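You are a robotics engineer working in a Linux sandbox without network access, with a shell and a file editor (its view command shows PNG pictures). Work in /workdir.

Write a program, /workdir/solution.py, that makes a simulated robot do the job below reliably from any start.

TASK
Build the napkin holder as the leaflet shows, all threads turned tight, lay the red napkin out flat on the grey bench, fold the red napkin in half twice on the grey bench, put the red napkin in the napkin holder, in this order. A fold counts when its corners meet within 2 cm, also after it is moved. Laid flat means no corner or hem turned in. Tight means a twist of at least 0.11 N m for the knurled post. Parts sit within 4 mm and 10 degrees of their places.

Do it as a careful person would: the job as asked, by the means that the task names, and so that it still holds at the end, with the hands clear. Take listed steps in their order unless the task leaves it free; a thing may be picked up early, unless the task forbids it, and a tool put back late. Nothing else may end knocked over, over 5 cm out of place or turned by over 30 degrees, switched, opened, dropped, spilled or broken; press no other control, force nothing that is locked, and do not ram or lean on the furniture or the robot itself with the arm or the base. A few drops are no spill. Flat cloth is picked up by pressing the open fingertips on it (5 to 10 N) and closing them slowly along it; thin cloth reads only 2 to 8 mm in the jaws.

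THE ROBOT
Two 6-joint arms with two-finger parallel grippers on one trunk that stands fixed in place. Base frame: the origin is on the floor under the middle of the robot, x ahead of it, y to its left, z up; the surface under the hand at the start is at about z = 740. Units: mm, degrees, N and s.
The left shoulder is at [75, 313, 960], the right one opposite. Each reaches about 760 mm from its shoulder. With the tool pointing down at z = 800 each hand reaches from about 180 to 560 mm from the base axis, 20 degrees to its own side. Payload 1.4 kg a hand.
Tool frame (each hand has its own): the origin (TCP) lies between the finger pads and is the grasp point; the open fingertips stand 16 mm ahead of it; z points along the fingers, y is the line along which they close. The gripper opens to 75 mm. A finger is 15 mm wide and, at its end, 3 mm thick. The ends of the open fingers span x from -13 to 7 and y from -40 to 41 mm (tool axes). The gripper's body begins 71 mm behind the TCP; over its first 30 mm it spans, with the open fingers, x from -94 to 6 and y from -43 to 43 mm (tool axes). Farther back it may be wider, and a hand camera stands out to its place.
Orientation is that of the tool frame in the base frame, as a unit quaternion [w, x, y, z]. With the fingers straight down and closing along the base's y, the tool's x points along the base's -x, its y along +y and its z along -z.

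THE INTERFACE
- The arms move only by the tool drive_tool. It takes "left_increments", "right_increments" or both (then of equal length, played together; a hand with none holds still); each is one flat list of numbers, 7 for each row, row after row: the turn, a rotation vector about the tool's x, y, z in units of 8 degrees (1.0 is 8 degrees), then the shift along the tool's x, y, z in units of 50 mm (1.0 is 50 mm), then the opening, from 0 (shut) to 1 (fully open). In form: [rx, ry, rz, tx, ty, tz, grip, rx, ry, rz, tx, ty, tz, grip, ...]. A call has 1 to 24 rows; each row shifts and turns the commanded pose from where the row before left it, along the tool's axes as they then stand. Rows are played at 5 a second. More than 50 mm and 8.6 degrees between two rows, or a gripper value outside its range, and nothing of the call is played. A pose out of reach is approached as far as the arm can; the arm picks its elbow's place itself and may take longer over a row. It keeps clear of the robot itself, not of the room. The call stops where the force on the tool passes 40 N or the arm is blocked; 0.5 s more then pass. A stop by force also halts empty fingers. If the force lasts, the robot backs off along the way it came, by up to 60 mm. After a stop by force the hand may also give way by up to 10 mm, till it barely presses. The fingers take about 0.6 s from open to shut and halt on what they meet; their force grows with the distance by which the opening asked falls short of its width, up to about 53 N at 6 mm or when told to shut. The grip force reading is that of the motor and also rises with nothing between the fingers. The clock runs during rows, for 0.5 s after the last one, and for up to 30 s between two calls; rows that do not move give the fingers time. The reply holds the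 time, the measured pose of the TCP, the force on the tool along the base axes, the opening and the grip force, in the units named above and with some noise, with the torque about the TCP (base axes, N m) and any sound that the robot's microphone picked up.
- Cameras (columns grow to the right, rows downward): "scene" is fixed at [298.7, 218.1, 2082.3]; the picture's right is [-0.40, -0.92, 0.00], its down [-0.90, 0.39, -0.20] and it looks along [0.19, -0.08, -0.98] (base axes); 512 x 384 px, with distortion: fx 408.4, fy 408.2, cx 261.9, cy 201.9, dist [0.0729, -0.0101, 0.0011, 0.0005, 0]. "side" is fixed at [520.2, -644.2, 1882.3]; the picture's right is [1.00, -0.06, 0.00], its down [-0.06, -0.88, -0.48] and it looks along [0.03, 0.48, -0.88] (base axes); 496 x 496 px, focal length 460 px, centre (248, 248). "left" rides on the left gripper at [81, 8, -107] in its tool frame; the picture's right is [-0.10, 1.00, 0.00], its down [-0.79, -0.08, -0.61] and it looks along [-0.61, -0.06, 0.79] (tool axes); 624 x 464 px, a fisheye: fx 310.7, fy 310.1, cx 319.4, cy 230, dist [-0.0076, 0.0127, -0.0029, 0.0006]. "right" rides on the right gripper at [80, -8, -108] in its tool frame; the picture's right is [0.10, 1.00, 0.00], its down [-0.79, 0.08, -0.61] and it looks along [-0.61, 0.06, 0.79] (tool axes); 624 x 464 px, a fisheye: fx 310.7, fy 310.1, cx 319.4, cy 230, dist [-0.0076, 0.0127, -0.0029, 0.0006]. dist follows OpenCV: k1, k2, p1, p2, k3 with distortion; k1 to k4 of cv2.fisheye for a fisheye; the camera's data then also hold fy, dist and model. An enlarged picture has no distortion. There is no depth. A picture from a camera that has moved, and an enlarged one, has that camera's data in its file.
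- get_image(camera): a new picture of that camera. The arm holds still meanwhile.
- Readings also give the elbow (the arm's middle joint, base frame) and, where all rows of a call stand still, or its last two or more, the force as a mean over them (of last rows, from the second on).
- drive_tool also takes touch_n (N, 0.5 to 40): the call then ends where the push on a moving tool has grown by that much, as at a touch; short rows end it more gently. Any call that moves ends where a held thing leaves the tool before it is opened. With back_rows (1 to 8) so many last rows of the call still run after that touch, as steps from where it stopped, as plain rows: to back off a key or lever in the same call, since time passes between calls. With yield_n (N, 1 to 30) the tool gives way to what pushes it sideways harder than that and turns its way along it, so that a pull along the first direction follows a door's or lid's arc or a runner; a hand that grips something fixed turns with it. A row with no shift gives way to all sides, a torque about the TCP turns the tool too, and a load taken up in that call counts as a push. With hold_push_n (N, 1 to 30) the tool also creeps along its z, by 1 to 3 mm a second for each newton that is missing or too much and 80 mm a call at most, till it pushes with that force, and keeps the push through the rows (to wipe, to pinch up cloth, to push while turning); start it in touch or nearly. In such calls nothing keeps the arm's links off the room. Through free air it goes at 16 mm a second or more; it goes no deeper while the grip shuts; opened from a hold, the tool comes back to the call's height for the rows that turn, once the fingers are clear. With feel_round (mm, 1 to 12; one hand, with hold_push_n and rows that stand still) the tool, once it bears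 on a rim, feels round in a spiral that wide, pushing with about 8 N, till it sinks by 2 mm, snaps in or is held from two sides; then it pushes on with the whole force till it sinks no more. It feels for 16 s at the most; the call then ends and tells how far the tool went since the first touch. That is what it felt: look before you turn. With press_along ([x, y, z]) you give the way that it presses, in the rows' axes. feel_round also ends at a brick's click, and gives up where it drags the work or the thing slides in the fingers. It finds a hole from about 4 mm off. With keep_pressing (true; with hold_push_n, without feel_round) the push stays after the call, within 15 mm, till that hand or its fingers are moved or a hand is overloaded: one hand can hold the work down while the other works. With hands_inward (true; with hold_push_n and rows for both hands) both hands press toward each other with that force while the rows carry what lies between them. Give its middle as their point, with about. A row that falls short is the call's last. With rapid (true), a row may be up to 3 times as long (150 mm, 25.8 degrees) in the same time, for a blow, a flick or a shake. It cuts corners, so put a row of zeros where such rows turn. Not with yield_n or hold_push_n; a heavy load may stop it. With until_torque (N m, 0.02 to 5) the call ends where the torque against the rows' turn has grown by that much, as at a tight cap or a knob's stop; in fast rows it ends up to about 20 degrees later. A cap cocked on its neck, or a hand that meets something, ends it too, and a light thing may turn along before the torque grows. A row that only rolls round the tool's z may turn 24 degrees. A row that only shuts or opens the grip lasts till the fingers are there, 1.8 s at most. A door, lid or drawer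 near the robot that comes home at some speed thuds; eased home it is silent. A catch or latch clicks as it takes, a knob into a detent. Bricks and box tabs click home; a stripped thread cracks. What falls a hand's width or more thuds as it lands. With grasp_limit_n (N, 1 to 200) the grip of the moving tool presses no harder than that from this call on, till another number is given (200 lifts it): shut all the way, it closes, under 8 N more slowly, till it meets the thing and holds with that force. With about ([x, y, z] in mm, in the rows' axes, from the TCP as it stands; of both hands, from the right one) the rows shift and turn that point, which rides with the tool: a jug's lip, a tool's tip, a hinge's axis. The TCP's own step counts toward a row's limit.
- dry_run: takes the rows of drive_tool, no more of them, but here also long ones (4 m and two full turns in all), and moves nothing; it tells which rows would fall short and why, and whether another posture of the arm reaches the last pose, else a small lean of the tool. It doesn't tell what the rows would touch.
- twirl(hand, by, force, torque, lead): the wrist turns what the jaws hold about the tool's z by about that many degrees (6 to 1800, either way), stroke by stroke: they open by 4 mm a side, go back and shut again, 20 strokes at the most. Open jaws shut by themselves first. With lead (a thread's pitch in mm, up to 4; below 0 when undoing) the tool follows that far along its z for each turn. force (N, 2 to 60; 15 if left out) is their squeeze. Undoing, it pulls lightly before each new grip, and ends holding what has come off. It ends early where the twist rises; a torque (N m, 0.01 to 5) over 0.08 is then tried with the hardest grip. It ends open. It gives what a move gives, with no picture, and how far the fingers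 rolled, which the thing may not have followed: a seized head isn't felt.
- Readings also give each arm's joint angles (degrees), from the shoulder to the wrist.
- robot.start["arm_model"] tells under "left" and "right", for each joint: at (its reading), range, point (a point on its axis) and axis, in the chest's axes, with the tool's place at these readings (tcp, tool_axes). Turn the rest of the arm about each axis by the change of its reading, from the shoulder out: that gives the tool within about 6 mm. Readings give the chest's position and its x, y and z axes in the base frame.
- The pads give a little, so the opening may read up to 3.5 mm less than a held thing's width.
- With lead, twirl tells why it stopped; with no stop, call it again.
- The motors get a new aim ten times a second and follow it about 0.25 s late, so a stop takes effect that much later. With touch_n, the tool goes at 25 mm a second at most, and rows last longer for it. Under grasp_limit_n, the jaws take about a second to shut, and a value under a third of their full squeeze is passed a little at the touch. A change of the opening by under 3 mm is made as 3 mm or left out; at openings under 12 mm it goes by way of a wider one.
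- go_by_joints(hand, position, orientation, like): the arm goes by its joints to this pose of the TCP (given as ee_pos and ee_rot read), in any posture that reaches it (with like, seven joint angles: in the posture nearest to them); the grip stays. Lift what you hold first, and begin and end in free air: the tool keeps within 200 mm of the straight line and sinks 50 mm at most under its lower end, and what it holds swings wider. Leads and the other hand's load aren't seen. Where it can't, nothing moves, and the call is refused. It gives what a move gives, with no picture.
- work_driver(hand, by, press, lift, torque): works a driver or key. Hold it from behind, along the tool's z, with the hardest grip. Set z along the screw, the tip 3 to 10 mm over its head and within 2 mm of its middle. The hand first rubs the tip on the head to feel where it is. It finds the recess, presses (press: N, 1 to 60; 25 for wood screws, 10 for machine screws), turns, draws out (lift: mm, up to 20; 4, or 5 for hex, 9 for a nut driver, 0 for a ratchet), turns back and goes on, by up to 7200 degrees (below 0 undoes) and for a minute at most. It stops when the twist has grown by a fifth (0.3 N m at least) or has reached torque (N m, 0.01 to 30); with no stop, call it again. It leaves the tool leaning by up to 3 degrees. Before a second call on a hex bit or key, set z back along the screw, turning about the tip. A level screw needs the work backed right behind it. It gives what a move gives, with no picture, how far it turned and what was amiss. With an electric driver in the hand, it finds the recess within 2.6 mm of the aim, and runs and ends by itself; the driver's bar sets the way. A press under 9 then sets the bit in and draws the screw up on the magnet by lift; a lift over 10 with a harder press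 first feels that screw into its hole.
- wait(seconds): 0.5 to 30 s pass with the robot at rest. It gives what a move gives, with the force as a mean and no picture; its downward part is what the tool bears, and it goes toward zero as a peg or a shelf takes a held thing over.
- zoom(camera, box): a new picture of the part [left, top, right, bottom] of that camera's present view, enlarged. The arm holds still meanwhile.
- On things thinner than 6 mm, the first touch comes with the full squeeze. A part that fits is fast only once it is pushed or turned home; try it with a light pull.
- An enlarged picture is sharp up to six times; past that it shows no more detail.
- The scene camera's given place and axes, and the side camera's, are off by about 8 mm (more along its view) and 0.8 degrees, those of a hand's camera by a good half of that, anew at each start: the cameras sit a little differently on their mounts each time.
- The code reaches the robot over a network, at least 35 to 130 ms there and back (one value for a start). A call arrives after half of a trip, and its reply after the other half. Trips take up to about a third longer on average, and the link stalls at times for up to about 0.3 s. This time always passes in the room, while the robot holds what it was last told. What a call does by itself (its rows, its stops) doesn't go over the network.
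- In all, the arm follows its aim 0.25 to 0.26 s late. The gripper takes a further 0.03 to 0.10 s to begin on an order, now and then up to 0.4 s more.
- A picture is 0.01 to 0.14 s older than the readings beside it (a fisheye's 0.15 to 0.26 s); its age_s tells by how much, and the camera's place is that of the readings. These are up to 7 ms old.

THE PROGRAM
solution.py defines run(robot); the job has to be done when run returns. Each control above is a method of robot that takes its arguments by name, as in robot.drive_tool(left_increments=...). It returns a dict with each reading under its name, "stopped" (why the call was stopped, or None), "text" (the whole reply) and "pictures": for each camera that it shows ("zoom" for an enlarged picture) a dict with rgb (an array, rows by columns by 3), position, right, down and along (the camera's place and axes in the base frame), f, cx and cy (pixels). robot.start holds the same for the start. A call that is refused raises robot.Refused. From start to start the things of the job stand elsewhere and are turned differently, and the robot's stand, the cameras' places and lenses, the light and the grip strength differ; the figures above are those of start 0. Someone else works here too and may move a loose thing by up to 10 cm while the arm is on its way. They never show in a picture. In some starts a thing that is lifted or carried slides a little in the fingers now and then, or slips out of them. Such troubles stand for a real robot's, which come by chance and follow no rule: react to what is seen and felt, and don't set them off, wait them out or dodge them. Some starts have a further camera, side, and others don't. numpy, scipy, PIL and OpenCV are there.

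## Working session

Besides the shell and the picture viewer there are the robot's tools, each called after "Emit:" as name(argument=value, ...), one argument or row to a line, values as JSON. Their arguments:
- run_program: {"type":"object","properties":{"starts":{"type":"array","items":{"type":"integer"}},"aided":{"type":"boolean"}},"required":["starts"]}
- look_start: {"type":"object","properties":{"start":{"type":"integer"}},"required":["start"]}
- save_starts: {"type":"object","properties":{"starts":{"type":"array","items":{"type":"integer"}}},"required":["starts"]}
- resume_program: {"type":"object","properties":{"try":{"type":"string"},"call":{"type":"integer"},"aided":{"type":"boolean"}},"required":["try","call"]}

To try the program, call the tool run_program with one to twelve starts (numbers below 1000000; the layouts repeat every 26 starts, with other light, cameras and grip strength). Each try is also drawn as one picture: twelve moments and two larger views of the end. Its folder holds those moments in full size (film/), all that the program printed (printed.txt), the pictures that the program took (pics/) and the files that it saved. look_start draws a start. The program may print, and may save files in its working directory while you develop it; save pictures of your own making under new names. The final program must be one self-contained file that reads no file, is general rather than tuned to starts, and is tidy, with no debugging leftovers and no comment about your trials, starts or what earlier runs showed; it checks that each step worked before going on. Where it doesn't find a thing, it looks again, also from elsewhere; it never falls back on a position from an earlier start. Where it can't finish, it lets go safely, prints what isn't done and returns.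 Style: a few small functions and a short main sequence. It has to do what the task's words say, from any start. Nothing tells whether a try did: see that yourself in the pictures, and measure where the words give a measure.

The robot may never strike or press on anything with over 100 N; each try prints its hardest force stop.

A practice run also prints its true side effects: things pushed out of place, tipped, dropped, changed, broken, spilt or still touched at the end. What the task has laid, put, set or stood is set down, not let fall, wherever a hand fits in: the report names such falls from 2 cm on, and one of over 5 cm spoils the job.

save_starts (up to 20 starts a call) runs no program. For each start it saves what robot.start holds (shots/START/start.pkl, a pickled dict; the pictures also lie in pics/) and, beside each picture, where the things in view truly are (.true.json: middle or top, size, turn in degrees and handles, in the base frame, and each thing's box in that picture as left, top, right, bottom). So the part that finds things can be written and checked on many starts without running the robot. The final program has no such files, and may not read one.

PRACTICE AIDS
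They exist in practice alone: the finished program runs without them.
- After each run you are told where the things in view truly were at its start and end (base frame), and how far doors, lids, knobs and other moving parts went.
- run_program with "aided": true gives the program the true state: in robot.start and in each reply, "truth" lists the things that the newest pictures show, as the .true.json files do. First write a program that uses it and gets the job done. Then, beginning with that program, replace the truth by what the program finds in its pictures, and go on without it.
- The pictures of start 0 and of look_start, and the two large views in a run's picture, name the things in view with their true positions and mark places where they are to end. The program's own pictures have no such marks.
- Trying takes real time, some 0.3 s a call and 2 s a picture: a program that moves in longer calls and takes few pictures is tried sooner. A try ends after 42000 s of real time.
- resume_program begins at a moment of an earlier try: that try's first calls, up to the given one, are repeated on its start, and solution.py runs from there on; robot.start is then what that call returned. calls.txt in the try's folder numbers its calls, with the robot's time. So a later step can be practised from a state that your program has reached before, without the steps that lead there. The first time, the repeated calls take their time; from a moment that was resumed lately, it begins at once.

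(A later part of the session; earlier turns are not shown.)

```bash
cd /workdir && ./py - <<'E'
from util import *
import glob
for run in sorted(glob.glob('runs/06[02]_start*'))+sorted(glob.glob('runs/059_start*')):
    for n,(name,a,r) in enumerate(calls(run.split('/')[-1])):
        t=r.get('text','')
        if 'out of reach' in t or 'short' in t:
            i=t.find('out of reach')
            print(run,n,{k:(len(v)//7 if isinstance(v,list) else v) for k,v in a.items()},r.get('stopped'),'|',t[max(0,i-60):i+330].replace('\n',' // '))
E
```

```text
runs/060_start19 36 {'left_increments': 4, 'right_increments': 4} None | 00.2, -52.8] // right_elbow: [308.0, -165.9, 993.0] // right hand out of reach, approached as far as the arm can: row 4 (row 4: the arm is stretched; short by 7.0 mm and 0.0 degrees) // left joints allow a turn about the tool's z of: [20.0, -210.0] // right joints allow a turn about the tool's z of: [0.0, -60.0] // chest position: [-0.2, 0.2, 960.2] // chest axes: [[1.0, 0.0, 0.0], [0.0, 1.0, 0.0], [0.0, 
runs/060_start19 37 {'left_increments': 3, 'right_increments': 3} None | 00.1, -53.0] // right_elbow: [309.1, -167.8, 994.0] // right hand out of reach, approached as far as the arm can: row 2 (row 2: the arm can't take that pose from this posture; short by 11.0 mm and 0.0 degrees) // left joints allow a turn about the tool's z of: [20.0, -210.0] // right joints allow a turn about the tool's z of: [0.0, -60.0] // chest position: [-0.2, 0.2, 960.2] // chest axes: [[1.0, 0.0, 0.
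runs/060_start2 35 {'left_increments': 4, 'right_increments': 4} None | 3, 94.1, -90.0] // left_elbow: [338.9, 260.9, 991.9] // left hand out of reach, approached as far as the arm can: row 4 (row 4: the arm is stretched; short by 8.0 mm and 0.0 degrees) // right_ee_pos: [673.4, -34.7, 779.4] // right_ee_rot: [0.461, -0.19, 0.867, 0.019] // right_wrist_force: [-8.7, -4.6, 2.8] // right_moment: [0.06, -0.12, -0.05] // right_grip_width: 54.9 // right_grasp_force: 0.0 // right_joint angl
runs/060_start2 36 {'left_increments': 3, 'right_increments': 3} None | , 94.1, -90.0] // left_elbow: [336.1, 262.0, 1014.0] // left hand out of reach, approached as far as the arm can: row 3 (row 3: the arm is stretched; short by 22.0 mm and 0.0 degrees) // right_ee_pos: [668.4, -37.9, 823.3] // right_ee_rot: [0.444, -0.196, 0.874, 0.015] // right_wrist_force: [-1.4, -1.7, -2.1] // right_moment: [0.05, -0.1, -0.01] // right_grip_width: 54.9 // right_grasp_force: 0.0 // right_joint an
runs/060_start24 35 {'left_increments': 4, 'right_increments': 4} None | .2, 90.6, 82.1] // left_elbow: [343.0, 314.9, 980.9] // left hand out of reach, approached as far as the arm can: row 4 (row 4: the arm is stretched; short by 8.0 mm and 0.0 degrees) // right_ee_pos: [685.7, -37.8, 764.4] // right_ee_rot: [0.38, -0.443, 0.811, 0.025] // right_wrist_force: [-2.7, -0.8, 1.9] // right_moment: [0.03, -0.1, -0.03] // right_grip_width: 55.0 // right_grasp_force: 0.0 // right_joint angle
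runs/060_start24 36 {'left_increments': 3, 'right_increments': 3} None | .3, 90.5, 82.1] // left_elbow: [342.0, 315.0, 989.9] // left hand out of reach, approached as far as the arm can: row 2 (row 2: the arm is stretched; short by 10.0 mm and 0.0 degrees) // right_ee_pos: [678.9, -42.1, 786.6] // right_ee_rot: [0.364, -0.446, 0.818, 0.027] // right_wrist_force: [-2.6, -0.5, 2.6] // right_moment: [0.05, -0.1, -0.08] // right_grip_width: 55.0 // right_grasp_force: 0.1 // right_joint ang
runs/060_start3 36 {'left_increments': 4, 'right_increments': 4} None | 7, 95.3, -80.8] // left_elbow: [336.1, 235.1, 980.0] // left hand out of reach, approached as far as the arm can: row 4 (row 4: the arm is stretched; short by 9.0 mm and 0.0 degrees) // right_ee_pos: [704.8, -127.0, 778.6] // right_ee_rot: [-0.284, 0.674, -0.67, 0.128] // right_wrist_force: [-1.7, -0.7, 2.0] // right_moment: [0.0, -0.03, 0.02] // right_grip_width: 55.1 // right_grasp_force: 0.1 // right_joint angl
runs/060_start3 37 {'left_increments': 2, 'right_increments': 2} None | 1, 95.3, -80.9] // left_elbow: [335.0, 235.0, 987.0] // left hand out of reach, approached as far as the arm can: row 2 (row 2: the arm is stretched; short by 30.0 mm and 0.0 degrees) // right_ee_pos: [695.2, -130.0, 798.0] // right_ee_rot: [-0.266, 0.677, -0.675, 0.119] // right_wrist_force: [1.9, 2.2, -1.9] // right_moment: [-0.01, 0.01, -0.02] // right_grip_width: 55.1 // right_grasp_force: 0.0 // right_joint a
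runs/060_start5 32 {'left_increments': 4, 'right_increments': 4} None | 1, 125.3, 71.4] // left_elbow: [336.1, 233.8, 961.0] // left hand out of reach, approached as far as the arm can: row 4 (row 4: the arm is stretched; short by 9.0 mm and 0.0 degrees) // right_ee_pos: [751.1, -66.5, 774.4] // right_ee_rot: [-0.476, 0.7, -0.526, 0.083] // right_wrist_force: [-3.1, -0.3, 3.8] // right_moment: [0.0, -0.07, 0.01] // right_grip_width: 55.5 // right_grasp_force: 0.0 // right_joint angles
runs/062_start0 90 {'right_increments': 1} None | 3.0, -40.4] // right_elbow: [318.9, -195.0, 1007.2] // right hand out of reach, approached as far as the arm can: row 1 (row 1: the arm would meet the other arm; short by 20.0 mm and 1.0 degrees) // right joints allow a turn about the tool's z of: [0.0, -20.0] // chest position: [0.0, 0.0, 960.1] // chest axes: [[1.0, 0.0, 0.0001], [0.0, 1.0, 0.0], [-0.0001, 0.0, 1.0]]
runs/062_start0 91 {'right_increments': 1} None | 3.0, -40.4] // right_elbow: [318.9, -195.0, 1007.2] // right hand out of reach, approached as far as the arm can: row 1 (row 1: the arm would meet the other arm; short by 14.0 mm and 1.0 degrees) // right joints allow a turn about the tool's z of: [0.0, -20.0] // chest position: [0.0, 0.0, 960.1] // chest axes: [[1.0, 0.0, 0.0001], [0.0, 1.0, 0.0], [-0.0001, 0.0, 1.0]]
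runs/062_start0 92 {'right_increments': 1} None | 3.0, -40.4] // right_elbow: [318.9, -195.0, 1007.2] // right hand out of reach, approached as far as the arm can: row 1 (row 1: the arm would meet the other arm; short by 14.0 mm and 1.0 degrees) // right joints allow a turn about the tool's z of: [0.0, -20.0] // chest position: [0.0, 0.0, 960.1] // chest axes: [[1.0, 0.0, 0.0001], [0.0, 1.0, 0.0], [-0.0001, 0.0, 1.0]]
runs/062_start0 97 {'right_increments': 1} None | 3.1, -40.3] // right_elbow: [320.2, -193.8, 1005.0] // right hand out of reach, approached as far as the arm can: row 1 (row 1: the arm is stretched; short by 17.0 mm and 3.0 degrees) // right joints allow a turn about the tool's z of: [0.0, -20.0] // chest position: [0.0, 0.0, 960.1] // chest axes: [[1.0, 0.0, 0.0001], [0.0, 1.0, 0.0], [-0.0001, 0.0, 1.0]]
runs/062_start0 98 {'right_increments': 1} None | 3.1, -40.3] // right_elbow: [320.2, -193.8, 1005.0] // right hand out of reach, approached as far as the arm can: row 1 (row 1: the arm is stretched; short by 11.0 mm and 4.0 degrees) // right joints allow a turn about the tool's z of: [0.0, -20.0] // chest position: [0.0, 0.0, 960.1] // chest axes: [[1.0, 0.0, 0.0001], [0.0, 1.0, 0.0], [-0.0001, 0.0, 1.0]]
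runs/062_start19 37 {'left_increments': 6, 'right_increments': 6} None | 00.7, -51.8] // right_elbow: [307.1, -161.8, 987.1] // right hand out of reach, approached as far as the arm can: row 1 (row 1: the arm is stretched; short by 16.0 mm and 0.0 degrees) // left joints allow a turn about the tool's z of: [120.0, -120.0] // right joints allow a turn about the tool's z of: [0.0, 0.0] // chest position: [-0.2, 0.2, 960.2] // chest axes: [[1.0, 0.0, 0.0], [0.0, 1.0, 0.0], [0.0, 
runs/062_start24 126 {'left_increments': 4, 'right_increments': 4} None | 91.5, -64.2] // right_elbow: [309.2, -166.8, 991.1] // right hand out of reach, approached as far as the arm can: row 4 (row 4: the arm is stretched; short by 6.0 mm and 0.0 degrees) // left joints allow a turn about the tool's z of: [30.0, -210.0] // right joints allow a turn about the tool's z of: [0.0, -50.0] // chest position: [-0.0, -0.0, 959.9] // chest axes: [[1.0, 0.0, 0.0], [0.0, 1.0, 0.0], [0.0,
runs/062_start5 37 {'left_increments': 6, 'right_increments': 6} None | 6, 83.8, -87.1] // left_elbow: [338.1, 250.1, 985.9] // left hand out of reach, approached as far as the arm can: row 1 (row 1: the arm is stretched; short by 24.0 mm and 0.0 degrees) // right_ee_pos: [653.9, -78.3, 772.1] // right_ee_rot: [0.326, -0.219, 0.919, -0.028] // right_wrist_force: [-1.7, -1.2, -2.2] // right_moment: [0.0, -0.07, -0.06] // right_grip_width: 54.5 // right_grasp_force: 0.0 // right_joint a
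runs/062_start5 155 {'left_increments': 7, 'right_increments': 7} None | 3, 93.4, -80.3] // left_elbow: [337.0, 244.1, 985.0] // left hand out of reach, approached as far as the arm can: row 7 (row 7: the arm is stretched; short by 9.0 mm and 0.0 degrees) // right_ee_pos: [652.8, -94.3, 763.2] // right_ee_rot: [0.411, -0.266, 0.872, 0.01] // right_wrist_force: [-5.4, 0.2, 2.1] // right_moment: [0.01, 0.1, 0.0] // right_grip_width: 2.0 // right_grasp_force: 51.8 // right_joint angles: [
runs/062_start6 32 {'left_increments': 4, 'right_increments': 4} None | 1, 101.3, -7.0] // left_elbow: [316.0, 183.0, 994.9] // left hand out of reach, approached as far as the arm can: row 4 (row 4: the arm is stretched; short by 7.0 mm and 0.0 degrees) // right_ee_pos: [624.6, -126.6, 768.4] // right_ee_rot: [0.369, -0.494, 0.786, 0.048] // right_wrist_force: [-3.5, -0.3, 1.3] // right_moment: [0.01, 0.05, -0.06] // right_grip_width: 55.3 // right_grasp_force: 0.0 // right_joint ang
runs/062_start6 33 {'left_increments': 6, 'right_increments': 6} None | 0, 101.3, -7.0] // left_elbow: [316.0, 182.9, 996.9] // left hand out of reach, approached as far as the arm can: row 1 (row 1: the arm is stretched; short by 9.0 mm and 0.0 degrees) // right_ee_pos: [621.8, -128.4, 782.0] // right_ee_rot: [0.359, -0.494, 0.79, 0.051] // right_wrist_force: [5.9, 2.5, -2.4] // right_moment: [0.03, -0.01, -0.03] // right_grip_width: 55.3 // right_grasp_force: 0.1 // right_joint angl
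runs/059_start0 39 {'left_increments': 4, 'right_increments': 4} None | 7, 82.6, -83.1] // left_elbow: [341.9, 279.9, 988.2] // left hand out of reach, approached as far as the arm can: row 4 (row 4: the arm is stretched; short by 5.0 mm and 0.0 degrees) // right_ee_pos: [683.2, -69.2, 771.0] // right_ee_rot: [-0.346, 0.719, -0.602, -0.03] // right_wrist_force: [1.2, 1.4, -1.6] // right_moment: [-0.06, 0.04, -0.05] // right_grip_width: 55.1 // right_grasp_force: 0.1 // right_joint ang
runs/059_start0 40 {'left_increments': 3, 'right_increments': 3} None | 1, 82.6, -83.2] // left_elbow: [340.9, 279.2, 991.8] // left hand out of reach, approached as far as the arm can: row 2 (row 2: the arm is stretched; short by 20.0 mm and 0.0 degrees) // right_ee_pos: [677.7, -72.6, 796.2] // right_ee_rot: [-0.337, 0.719, -0.606, -0.035] // right_wrist_force: [4.3, 2.5, -1.9] // right_moment: [-0.04, 0.08, -0.01] // right_grip_width: 55.1 // right_grasp_force: 0.0 // right_joint a
runs/059_start0 65 {'left_increments': 4, 'right_increments': 4} None | .0, 90.2, 86.9] // left_elbow: [342.9, 308.0, 986.1] // left hand out of reach, approached as far as the arm can: row 4 (row 4: the arm is stretched; short by 6.0 mm and 0.0 degrees) // right_ee_pos: [673.4, -46.7, 759.3] // right_ee_rot: [0.426, 0.018, 0.905, 0.0] // right_wrist_force: [-14.6, -7.4, 3.1] // right_moment: [0.04, -0.1, 0.02] // right_grip_width: 55.5 // right_grasp_force: 0.1 // right_joint angles:
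runs/059_start0 66 {'left_increments': 3, 'right_increments': 3} None | .1, 90.2, 86.9] // left_elbow: [341.1, 308.2, 999.2] // left hand out of reach, approached as far as the arm can: row 2 (row 2: the arm is stretched; short by 10.0 mm and 0.0 degrees) // right_ee_pos: [669.7, -48.9, 784.7] // right_ee_rot: [0.416, 0.016, 0.909, -0.005] // right_wrist_force: [-0.3, 0.0, -2.3] // right_moment: [0.05, -0.09, -0.02] // right_grip_width: 55.5 // right_grasp_force: 0.1 // right_joint an
runs/059_start0 87 {'left_increments': 4} None | .2, 96.6, 63.3] // left_elbow: [333.2, 224.1, 980.0] // left hand out of reach, approached as far as the arm can: row 4 (row 4: the arm is stretched; short by 3.0 mm and 0.0 degrees) // right_ee_pos: [207.8, -466.5, 974.5] // right_ee_rot: [-0.004, 0.27, 0.963, -0.003] // right_wrist_force: [0.0, 0.8, -1.2] // right_moment: [-0.03, 0.03, -0.01] // right_grip_width: 55.5 // right_grasp_force: 0.1 // right_joint ang
runs/059_start0 88 {'left_increments': 3} None | .7, 96.6, 63.2] // left_elbow: [331.9, 224.0, 988.9] // left hand out of reach, approached as far as the arm can: row 3 (row 3: the arm is stretched; short by 20.0 mm and 0.0 degrees) // right_ee_pos: [207.9, -466.5, 974.5] // right_ee_rot: [-0.004, 0.27, 0.963, -0.003] // right_wrist_force: [-0.2, 0.1, -0.3] // right_moment: [-0.09, -0.03, -0.02] // right_grip_width: 55.5 // right_grasp_force: 0.0 // right_joint 
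runs/059_start0 113 {'left_increments': 4, 'right_increments': 4} None | 78.9, -67.4] // right_elbow: [322.9, -194.1, 978.1] // right hand out of reach, approached as far as the arm can: row 4 (row 4: the arm is stretched; short by 9.0 mm and 0.0 degrees) // left joints allow a turn about the tool's z of: [30.0, -50.0] // right joints allow a turn about the tool's z of: [0.0, 0.0] // chest position: [-0.1, 0.0, 959.9] // chest axes: [[1.0, 0.0, 0.0], [0.0, 1.0, 0.0], [0.0, 0.0
runs/059_start0 114 {'left_increments': 3, 'right_increments': 3} None | 78.9, -67.5] // right_elbow: [323.0, -195.1, 983.9] // right hand out of reach, approached as far as the arm can: row 2 (row 2: the arm is stretched; short by 11.0 mm and 0.0 degrees) // left joints allow a turn about the tool's z of: [30.0, -50.0] // right joints allow a turn about the tool's z of: [0.0, 0.0] // chest position: [-0.1, 0.0, 959.9] // chest axes: [[1.0, 0.0, 0.0], [0.0, 1.0, 0.0], [0.0, 0.
runs/059_start19 78 {'left_increments': 3, 'right_increments': 3} None | 00.3, -58.6] // right_elbow: [310.2, -170.0, 994.1] // right hand out of reach, approached as far as the arm can: row 2 (row 2: the arm can't take that pose from this posture; short by 11.0 mm and 0.0 degrees) // left joints allow a turn about the tool's z of: [210.0, -20.0] // right joints allow a turn about the tool's z of: [0.0, 0.0] // chest position: [-0.2, 0.2, 960.2] // chest axes: [[1.0, 0.0, 0.0]
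runs/059_start2 37 {'left_increments': 3, 'right_increments': 3} None | , 94.2, -90.4] // left_elbow: [337.0, 261.0, 1005.9] // left hand out of reach, approached as far as the arm can: row 3 (row 3: the arm is stretched; short by 21.0 mm and 0.0 degrees) // right_ee_pos: [667.4, -36.9, 826.2] // right_ee_rot: [0.444, -0.195, 0.874, 0.014] // right_wrist_force: [8.8, 3.1, -1.7] // right_moment: [0.03, 0.0, -0.02] // right_grip_width: 55.1 // right_grasp_force: 0.0 // right_joint angle
runs/059_start24 40 {'left_increments': 4, 'right_increments': 4} None | 71.8, -60.2] // right_elbow: [326.1, -202.1, 975.1] // right hand out of reach, approached as far as the arm can: row 4 (row 4: the arm is stretched; short by 6.0 mm and 0.0 degrees) // left joints allow a turn about the tool's z of: [0.0, -10.0] // right joints allow a turn about the tool's z of: [0.0, -50.0] // chest position: [-0.1, -0.1, 960.1] // chest axes: [[1.0, 0.0, 0.0], [0.0, 1.0, 0.0], [0.0, 0
runs/059_start24 41 {'left_increments': 2, 'right_increments': 2} None | 71.7, -60.2] // right_elbow: [325.1, -202.1, 991.8] // right hand out of reach, approached as far as the arm can: row 2 (row 2: the arm is stretched; short by 10.0 mm and 0.0 degrees) // left joints allow a turn about the tool's z of: [0.0, -10.0] // right joints allow a turn about the tool's z of: [0.0, -50.0] // chest position: [-0.1, -0.1, 960.1] // chest axes: [[1.0, 0.0, 0.0], [0.0, 1.0, 0.0], [0.0, 
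runs/059_start24 90 {'left_increments': 4, 'right_increments': 4} None | .5, 90.7, 87.3] // left_elbow: [342.9, 313.0, 982.0] // left hand out of reach, approached as far as the arm can: row 4 (row 4: the arm is stretched; short by 8.0 mm and 0.0 degrees) // right_ee_pos: [698.1, -48.1, 777.2] // right_ee_rot: [-0.357, 0.679, -0.638, 0.067] // right_wrist_force: [-6.2, -2.7, 2.8] // right_moment: [0.05, -0.08, 0.01] // right_grip_width: 54.6 // right_grasp_force: 0.0 // right_joint ang
runs/059_start24 91 {'left_increments': 3, 'right_increments': 3} None | .3, 90.7, 87.3] // left_elbow: [343.0, 314.1, 980.9] // left hand out of reach, approached as far as the arm can: row 2 (row 2: the arm is stretched; short by 21.0 mm and 0.0 degrees) // right_ee_pos: [692.1, -50.3, 799.5] // right_ee_rot: [-0.345, 0.682, -0.642, 0.062] // right_wrist_force: [-1.9, -0.6, -1.7] // right_moment: [0.07, -0.09, -0.01] // right_grip_width: 54.6 // right_grasp_force: 0.1 // right_joint 
runs/059_start24 139 {'left_increments': 4, 'right_increments': 4} None | .8, 91.0, 88.9] // left_elbow: [341.1, 313.0, 995.0] // left hand out of reach, approached as far as the arm can: row 4 (row 4: the arm is stretched; short by 10.0 mm and 0.0 degrees) // right_ee_pos: [698.4, -47.7, 773.4] // right_ee_rot: [-0.355, 0.685, -0.632, 0.068] // right_wrist_force: [2.0, 1.6, 1.2] // right_moment: [-0.02, 0.12, -0.02] // right_grip_width: 55.0 // right_grasp_force: 0.0 // right_joint ang
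runs/059_start24 140 {'left_increments': 2, 'right_increments': 2} None | 5, 91.0, 88.9] // left_elbow: [339.9, 313.1, 1003.2] // left hand out of reach, approached as far as the arm can: row 2 (row 2: the arm is stretched; short by 21.0 mm and 0.0 degrees) // right_ee_pos: [689.1, -51.5, 789.4] // right_ee_rot: [-0.336, 0.69, -0.639, 0.058] // right_wrist_force: [-3.9, -1.4, 1.2] // right_moment: [0.03, -0.04, -0.02] // right_grip_width: 55.2 // right_grasp_force: 0.1 // right_joint an
runs/059_start3 35 {'left_increments': 4, 'right_increments': 4} None | 6, 95.6, -80.3] // left_elbow: [334.9, 233.1, 986.0] // left hand out of reach, approached as far as the arm can: row 3 (row 3: the arm is stretched; short by 4.0 mm and 0.0 degrees) // right_ee_pos: [701.6, -120.9, 773.7] // right_ee_rot: [0.281, -0.672, 0.674, -0.124] // right_wrist_force: [-2.7, -1.3, 2.1] // right_moment: [0.01, -0.07, -0.04] // right_grip_width: 40.1 // right_grasp_force: 0.0 // right_joint a
runs/059_start3 36 {'left_increments': 3, 'right_increments': 3} None | 88.8, -70.9] // right_elbow: [328.1, -208.2, 982.0] // right hand out of reach, approached as far as the arm can: row 2 (row 2: the arm is stretched; short by 11.0 mm and 0.0 degrees) // left joints allow a turn about the tool's z of: [30.0, 0.0] // right joints allow a turn about the tool's z of: [0.0, -40.0] // chest position: [0.1, -0.1, 959.8] // chest axes: [[1.0, 0.0, 0.0], [0.0, 1.0, 0.0], [0.0, 0.
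runs/059_start5 34 {'left_increments': 4, 'right_increments': 4} None | 4, 84.9, -86.0] // left_elbow: [338.0, 245.1, 970.9] // left hand out of reach, approached as far as the arm can: row 4 (row 4: the arm is stretched; short by 3.0 mm and 0.0 degrees) // right_ee_pos: [724.5, -97.0, 769.6] // right_ee_rot: [0.443, 0.311, 0.839, 0.057] // right_wrist_force: [-4.2, -1.0, 2.6] // right_moment: [0.04, -0.07, 0.0] // right_grip_width: 55.0 // right_grasp_force: 0.0 // right_joint angles
runs/059_start5 35 {'left_increments': 3, 'right_increments': 3} None | 5, 85.0, -86.0] // left_elbow: [337.1, 245.0, 988.1] // left hand out of reach, approached as far as the arm can: row 3 (row 3: the arm is stretched; short by 10.0 mm and 0.0 degrees) // right_ee_pos: [718.2, -100.3, 815.1] // right_ee_rot: [0.434, 0.308, 0.845, 0.048] // right_wrist_force: [-4.5, -1.5, 1.8] // right_moment: [0.04, -0.14, -0.02] // right_grip_width: 55.0 // right_grasp_force: 0.0 // right_joint an
```

```bash
cd /workdir
./py - <<'E'
from sub import sub
sub('b_robot.py','''            short = [hand for hand in paths if hand.name + " hand out of reach" in reply["text"]]
            for hand in paths if reply["stopped"] else short:
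                hand.command = hand.read.copy()
            if reply["stopped"] or short:
                return reply["stopped"] or "out of reach"
''','''            if reply["stopped"] or "hand out of reach" in reply["text"]:
                for hand in paths:
                    hand.command = hand.read.copy()
                return reply["stopped"] or "out of reach"
''')
sub('c_plan.py','''    for margin in (12, 30, 50):
        path = route(room, hand, goal, margin)
''','''    if np.any(np.array(apart(hand.aim, hand.pose)) > (30, 10)):
        hand.command = hand.read.copy()
    for margin in (12, 30, 50):
        path = route(room, hand, goal, margin)
''')
E
./py - <<'E'
from util import *
# what happens to the other hand when one falls short?
C=calls('062_start19')
for n in (36,37):
    r=C[n][2]; print(n,r['time'],r['left_ee_pos'],r['right_ee_pos'])
t=C[37][2]['text']; print([l for l in t.split('\n') if 'command' in l or 'row' in l])
print(np.array(C[37][1]['left_increments']).reshape(-1,7).round(2))
E
sed -n 1,60p dev/foldplan.py
```

```text
36 56.6 [615.1, 258.0, 773.8] [620.2, -61.5, 773.5]
37 57.4 [611.9, 258.5, 789.3] [617.3, -63.3, 775.4]
['right hand out of reach, approached as far as the arm can: row 1 (row 1: the arm is stretched; short by 16.0 mm and 0.0 degrees)']
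[[-0.   -0.    0.   -0.2   0.01 -0.46  0.73]
 [ 0.01  0.1  -0.    0.28 -0.03 -0.79  0.73]
 [ 0.01  0.1  -0.    0.29 -0.03 -0.78  0.73]
 [ 0.01  0.1  -0.    0.3  -0.03 -0.78  0.73]
 [ 0.01  0.1  -0.    0.31 -0.03 -0.77  0.73]
 [ 0.01  0.1  -0.    0.32 -0.03 -0.77  0.73]]
from built import *
import lib,sys,time
lib.print=lambda *a,**k:None
class Fake:
    def __init__(s,T,size): s.T,s.size=T,np.array(size,float)
    def rectangle(s): return s.T,s.size
def mp(cloth,middle,inward,inset): return Pinch(middle+inset*inward, square_to(inward)*np.sign(square_to(inward)[0]))
lib.middle_pinch=mp
def L(d): return ' '.join(f"{h.name[0]}{[round(float(np.degrees(np.arccos(-p[2,2])))) for p in d.tools(h,*g,d.span)[0][[0,6,-1]]]}" for h,g in d.grips.items())
def widened(i):
    room=built(i); room.heap=[]
    if lane(room,room.holder)<LANE:
        for p in room.parts: p.fast=False
        parts=room.parts; ob=room.obstacles; room.obstacles=lambda without=(): ob(parts)
        g,by=plan_drag(room); room.obstacles=ob
        for p in room.parts: p.fast=True
        place_holder(room,dragged(room.holder,at(room.holder@g),by))
    return room
if __name__=='__main__':
  for i in [int(a) for a in sys.argv[1:]] or sorted(set(BUILT)-{3}):
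    room=widened(i); t=time.time(); T=free_place(room,(NAPKIN,NAPKIN),heading(room.bench[:,0]),(410,20)); out=f'{i}: flat {at(T)[:2].round()}'
    try:
        d=plan_fold(room,Fake(T,(368,369)),False); S=d.end@shift(163-92); out+=f' | f1 {d.cost:.0f} {at(S)[:2].round()}'
        s=plan_turn(room,Fake(S,(184,368))); S=s.stops[-1]; out+=f' | turn {s.cost:.0f} {heading(S[:,0]):.0f} {at(S)[:2].round()} m{min(bench_room(room,carry(p,box((-92,92),(-184,184),(0,))),99).min() for p in s.stops):.0f} {L(s)}'
        d=plan_fold(room,Fake(S,(184,368)),True); out+=f' | f2 {d.cost:.0f} {at(d.end)[:2].round()} {L(d)}'
    except Mishap as e: out+=f' {e}'
    print(out, f'{time.time()-t:.0f}s')
```

```bash
cd /workdir && ./py - <<'E'
from sub import sub
import re
s=open('/workdir/src/h_handling.py').read()
a=s.index('HEM_PULL = '); b=s.index('def within_reach')
s=s[:a]+'''HEM_PULL = [(1.1, 1.09, 40), (1.1, 1.02, 40), (0.73, 0.9, 32), (0.41, 0.62, 16), (0.17, 0.28, 0), (0.04, 0.1, -15), (0, 0.045, -20)]
ROUGH_PULL = [(0.98, 1.12, 0), (0.98, 1.0, 0), (0.66, 0.86, -8), (0.36, 0.6, -16), (0.14, 0.27, -20), (0.03, 0.1, -20), (0, 0.04, -20)]
FOLD_PULL = [(1.24, 1.2, 15), (1.24, 1.03, 15), (0.7, 0.91, 18), (0.29, 0.52, 22), (0.11, 0.24, 26), (0, 0.06, 30)]


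'''+s[b:]
a=s.index('class Drape'); b=s.index('    def stretch(self)')
s=s[:a]+'''class Drape(Carry):
    """Pinch the napkin, lift it till it hangs, and pull it out on the bench. As the jaws open by `parting`, the trailing finger stands still."""

    def __init__(self, room, pinches, inward, end, depth, pull, parting=22.0, widest=0.0):
        super().__init__(room, pinches, inward, widest)
        self.end, self.pull, self.parting = end, pull, parting
        hang, height = end @ shift(pull[0][0] * depth), pull[0][1] * depth + 45
        lift = [blend(self.start, hang, share) @ shift(z=z) @ turn(Y, -share * pull[0][2])
                for share, z in ((0, 0), (0, 50), (0.2, 0.55 * height), (0.4, height), (0.7, height), (1, height))]
        lay = [end @ shift(x * depth, 0, z * depth) @ turn(Y, -lean) for x, z, lean in pull]
        parted = moved(lay[-1], -parting / 2 * end[:3, 0])
        self.stops = np.array(lift + lay + [parted, parted @ shift(z=50)])

    def held(self):
        return all(hand.width > PLEAT for hand in self.grips)

    def play(self, cloth):
        rig = self.room.rig
        self.shifts = pinch_up(self.room, cloth, {hand: (path[0], self.grips[hand][1]) for hand, path in self.paths(0, 1).items()})
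        print("   lift", sweep(rig, self.paths(1, 6), 40), [hand.width for hand in self.grips])
        if self.widest > self.span and self.held():
            self.stretch()
        sweep(rig, self.paths(6, 7))
        rig.update(rig.robot.wait(seconds=1.0))
        watch_hang(self)
        sweep(rig, self.paths(7, 8), 15)
        print("   pull", rig.drive({hand: [(tool, 0) for tool in path] for hand, path in self.paths(8, 11).items()}, rapid=True))
        print("   down", sweep(rig, self.paths(11, -2), 14), [hand.width for hand in self.grips])
        watch_down(self)
        shares = np.linspace(0, 1, 2 + int(self.parting / 15))[1:]
        rig.drive({hand: [(blend(*path[:2], share), share * self.parting) for share in shares] + [(blend(*path[1:], share), self.parting) for share in (0, 0.4, 1)]
                   for hand, path in self.paths(-3).items()})

'''+s[b:]
s=s.replace('''def watch_hang(drape):
    pass
''','''def watch_hang(drape):
    pass


def watch_down(drape):
    pass
''')
open('/workdir/src/h_handling.py','w').write(s)
sub('h_handling.py','''        tools, leans = within_reach(hand, self.stops[1:] @ shift(y=sign * span / 2) @ righting @ grip)
''','''        tools, leans = within_reach(hand, moved(self.stops[1:] @ shift(y=sign * span / 2) @ righting @ grip, self.shifts[hand]))
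''')
sub('h_handling.py','''        return {hand: moved(self.tools(hand, *grip, self.width)[0][first:last], self.shifts[hand]) for hand, grip in self.grips.items()}''',
'''        return {hand: self.tools(hand, *grip, self.width)[0][first:last] for hand, grip in self.grips.items()}''')
sub('h_handling.py','''        sweep(rig, {hand: [moved(path[0], 8 * Z)] for hand, path in paths.items()}, 20)
        rig.drive({hand: [(hand.pushing(tool, -4 * Z, FINGERTIPS), 0) for tool in [path[0]] * 3 + list(path) + [path[-1]]] for hand, path in paths.items()})
        sweep(rig, {hand: [moved(path[-1], rise * Z) for rise in (3, 10, 50)] for hand, path in paths.items()}, 20)
''','''        sweep(rig, {hand: [moved(path[0], 6 * Z)] for hand, path in paths.items()}, 20)
        rig.settle({hand: moved(path[0], 6 * Z) for hand, path in paths.items()}, 2.0, 1)
        steps = [(0, 3, 0), (0, 0, 0), (0, 0, 2), (0, 0, 4), *((i, 0, 6) for i in range(len(self.stops))), (-1, 0, 6)]
        rig.drive({hand: [(hand.pushing(moved(path[i], rise * Z), -force * Z, FINGERTIPS), 0) for i, rise, force in steps] for hand, path in paths.items()})
        sweep(rig, {hand: [moved(hand.pose, rise * Z) for rise in (0, 10, 50)] for hand in paths}, 20)
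''')
sub('h_handling.py','''    for tilt in (1.5, 3.0, 0.0):
        tools =''','''    for tilt in (1.5, 3.0, 0.0):
        tools =''')
sub('h_handling.py','''        rig.settle({hand: moved(tool, shifts[hand]) for hand, tool in tools.items()}, 1.3, 3)
''','''        if any(hand.slack(moved(tool, shifts[hand])) < 0 for hand, tool in tools.items()):
            break
        rig.settle({hand: moved(tool, shifts[hand]) for hand, tool in tools.items()}, 1.3, 3)
''')
sub('h_handling.py','''    rig.drive({hand: [(moved(hand.aim, rise * Z), width) for rise, width in ((6, 0), (6, PINCH_OPENING), (6, PINCH_OPENING), (height, PINCH_OPENING))] for hand in hands})''',
'''    rig.drive({hand: [(backed(hand.aim, by), width) for by, width in ((6, hand.opening), (6, PINCH_OPENING), (6, PINCH_OPENING), (height, PINCH_OPENING))] for hand in hands})''')
sub('i_napkin.py','''drape = Drape(room, pinches, *way, NAPKIN).plan()''','''drape = Drape(room, pinches, *way, 55.0, NAPKIN + 10).plan()''')
sub('i_napkin.py','''-X[:2], away, depth, ROUGH_PULL).plan(hand)''','''-X[:2], away, depth, ROUGH_PULL, 55.0).plan(hand)''')
sub('i_napkin.py','''    return fold_drape(room, [middle_pinch(cloth, at(frame)[:2] + s * size[across] / 2 * way, -s * way, SIDE_INSET + 3 * second) for s in (1, -1)])''',
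'''    way = way * np.sign(way[0]) if second else way
    insets = (28, 14) if second else (SIDE_INSET, SIDE_INSET)
    return fold_drape(room, [middle_pinch(cloth, at(frame)[:2] + s * size[across] / 2 * way, -s * way, inset) for s, inset in zip((1, -1), insets)])''')
sub('i_napkin.py','''[Pinch(carry(end, (s * (NAPKIN / 4 - SIDE_INSET - 5), 0, 0))[:2], end[:2, 1]) for s in (1, -1)]''','''[Pinch(carry(end, (x, 0, 0))[:2], end[:2, 1]) for x in (NAPKIN / 4 - 28, 14 - NAPKIN / 4)]''')
E
grep -n "def backed" -A3 src/*.py; grep -n "def moved" -A6 src/a_geometry.py
cat > tests/fold5.py <<'E'
PULLS = [[(1.1, 1.09, 40), (1.1, 1.02, 40), (0.73, 0.9, 32), (0.41, 0.62, 16), (0.17, 0.28, 0), (0.04, 0.1, -15), (0, 0.045, -20)],
         [(1.15, 1.09, 40), (1.15, 1.02, 40), (0.8, 0.89, 32), (0.5, 0.6, 16), (0.27, 0.27, 0), (0.1, 0.11, -15), (0, 0.055, -20)],
         [(1.15, 1.09, 40), (1.15, 1.02, 40), (0.8, 0.89, 32), (0.5, 0.6, 16), (0.27, 0.27, 0), (0.07, 0.1, -25), (0, 0.02, -35)],
         [(1.1, 1.09, 40), (1.1, 1.02, 40), (0.71, 0.91, 36), (0.38, 0.62, 25), (0.12, 0.28, 12), (-0.03, 0.135, 7), (-0.06, 0.09, 5), (-0.03, 0.03, 3), (0, 0.005, 0)]]
tag = ['']
def snap(room, name, cams):
    for cam in cams:
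        v = room.rig.picture(cam) if cam == 'side' else getattr(room.rig, cam).picture()
        v.truth = things(room.rig, 'red napkin'); v.off = room.off; v.hands = [(h.pose, h.width) for h in room.rig.hands]; keep(v, f'{tag[0]}_{name}_{cam}')
def watch_hang(d):
    if d.pull is FOLD_PULL: snap(d.room, 'hang', ['side'])
def watch_down(d):
    if d.pull is not ROUGH_PULL: snap(d.room, 'down', ['side'] if d.pull is FOLD_PULL else ['right'])
_pinch_up = pinch_up
def pinch_up(room, cloth, targets):
    out = _pinch_up(room, cloth, targets)
    if tag[0][0] == 'f': snap(room, 'pinch', ['left', 'right'])
    return out
def pair_gaps(tc): return sorted(gaps(tc))
def folds(room, c, story):
    room.mishaps = 0; tag[0] = 'f1'
    d = plan_fold(room, c, False); mark(c, d); d.play(c)
    c = look(room, 'f1'); story.append(f'f1 {pair_gaps(c.tc)[:2]} {c.rectangle()[1].round()}')
    plan_turn(room, c).play(c)
    c = look(room, 't'); story.append(f't {pair_gaps(c.tc)[:2]} {c.rectangle()[1].round()}'); tag[0] = 'f2'
    d = plan_fold(room, c, True); mark(c, d); d.play(c)
    c = look(room, 'f2'); story.append(f'f2 {pair_gaps(c.tc)} {c.rectangle()[1].round()}')
@guard
def run(robot):
    global HEM_PULL
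    room = unbuilt(robot); story = []; neat = False; v = start_no()
    try:
        for k in range(9):
            c = look(room, f'r{k}'); story.append(f'{c.open}'); tag[0] = f'r{k}'
            if flat_corners(c) is not None:
                story.append('FLAT')
                if k >= 5: break
            if k == 8: return
            try:
                HEM_PULL = PULLS[v % 4]
                d = plan_spread(room, c, not neat or c.share > 0.9); mark(c, d); neat = d.pull is HEM_PULL
                story.append((f'N{v % 4}' if neat else 'r') + '*' * (len(d.grips) == 1)); v += neat; d.play(c)
            except Mishap as e:
                print(e); story.append(f'[{str(e)[:22]}]'); room.mishaps += 1
        folds(room, c, story)
    finally: say(' '.join(story))
E
python3 build.py tests/cloth_common.py tests/fold5.py && cd dev && ../py foldplan.py 0 2 5 6 9 11 24 16; ls ../cache
```

```text
src/f_assemble.py:12:def backed(tools, by):
src/f_assemble.py-13-    return tools @ shift(z=-by)
src/f_assemble.py-14-
src/f_assemble.py-15-
88:def moved(t, by):
89-    return pose(by + np.zeros(3)) @ t
90-
91-
92-def blend(a, b, share):
93-    step = untwist(inv(a) @ b)
94-    return a @ twist(step * share)
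0: flat [450.  70.] | f1 1 [400.  90.] | turn 4 75 [430.   0.] m-3 l[0, 0, 0] r[10, 10, 16] | f2 8 [329.  20.] l[30, 33, 41] r[10, 23, 31] 5s
2: flat [450.  90.] | f1 4 [360. 100.] | turn 1 60 [430.  50.] m-12 l[0, 0, 0] r[0, 0, 2] | f2 6 [339.  60.] l[20, 25, 36] r[20, 27, 36] 4s
5: flat [510.  70.] | f1 4 [420.  70.] | turn 8 60 [490.  50.] m3 l[0, 0, 0] r[20, 20, 31] | f2 9 [349.   0.] l[10, 23, 31] r[30, 33, 41] 4s
6: flat [400. -20.] | f1 0 [400. -30.] | turn 0 -60 [380.  50.] m18 l[0, 0, 0] r[0, 0, 0] | f2 7 [329. -30.] l[30, 33, 41] r[10, 18, 31] 5s
9: flat [410.  10.] | f1 0 [400.  10.] | turn 0 60 [400.  20.] m41 l[0, 0, 0] r[0, 0, 0] | f2 7 [329.  10.] l[30, 33, 41] r[10, 18, 31] 6s
11: flat [490. -20.] | f1 1 [400.   0.] | turn 2 60 [470. -40.] m57 l[0, 0, 0] r[20, 20, 20] | f2 9 [329.   0.] l[30, 33, 41] r[10, 20, 31] 5s
24: flat [450.  40.] | f1 2 [410. 100.] | turn 0 45 [420.  40.] m21 l[0, 0, 0] r[0, 0, 0] | f2 9 [329.   0.] l[20, 25, 36] r[20, 25, 36] 4s
16: flat [490.  20.] | f1 1 [400.   0.] | turn 5 75 [470. -40.] m40 l[0, 0, 0] r[20, 20, 25] | f2 8 [329.   0.] l[30, 33, 41] r[10, 20, 31] 4s
0.pkl
1.pkl
10.pkl
11.pkl
12.pkl
13.pkl
14.pkl
15.pkl
16.pkl
17.pkl
18.pkl
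19.pkl
2.pkl
20.pkl
21.pkl
22.pkl
23.pkl
24.pkl
25.pkl
3.pkl
4.pkl
5.pkl
6.pkl
7.pkl
8.pkl
9.pkl
```

```bash
cd /workdir && ./py - <<'E'
from sub import sub
sub('h_handling.py','''        parted = moved(lay[-1], -parting / 2 * end[:3, 0])
        self.stops = np.array(lift + lay + [parted, parted @ shift(z=50)])''','''        self.stops = np.array(lift + lay + [lay[-1] @ shift(-parting / 2, 0, z) for z in (0, 50)])''')
sub('h_handling.py','parting=22.0','parting=18.0')
E
python3 build.py tests/cloth_common.py tests/fold5.py
```

```text
(no output)
```

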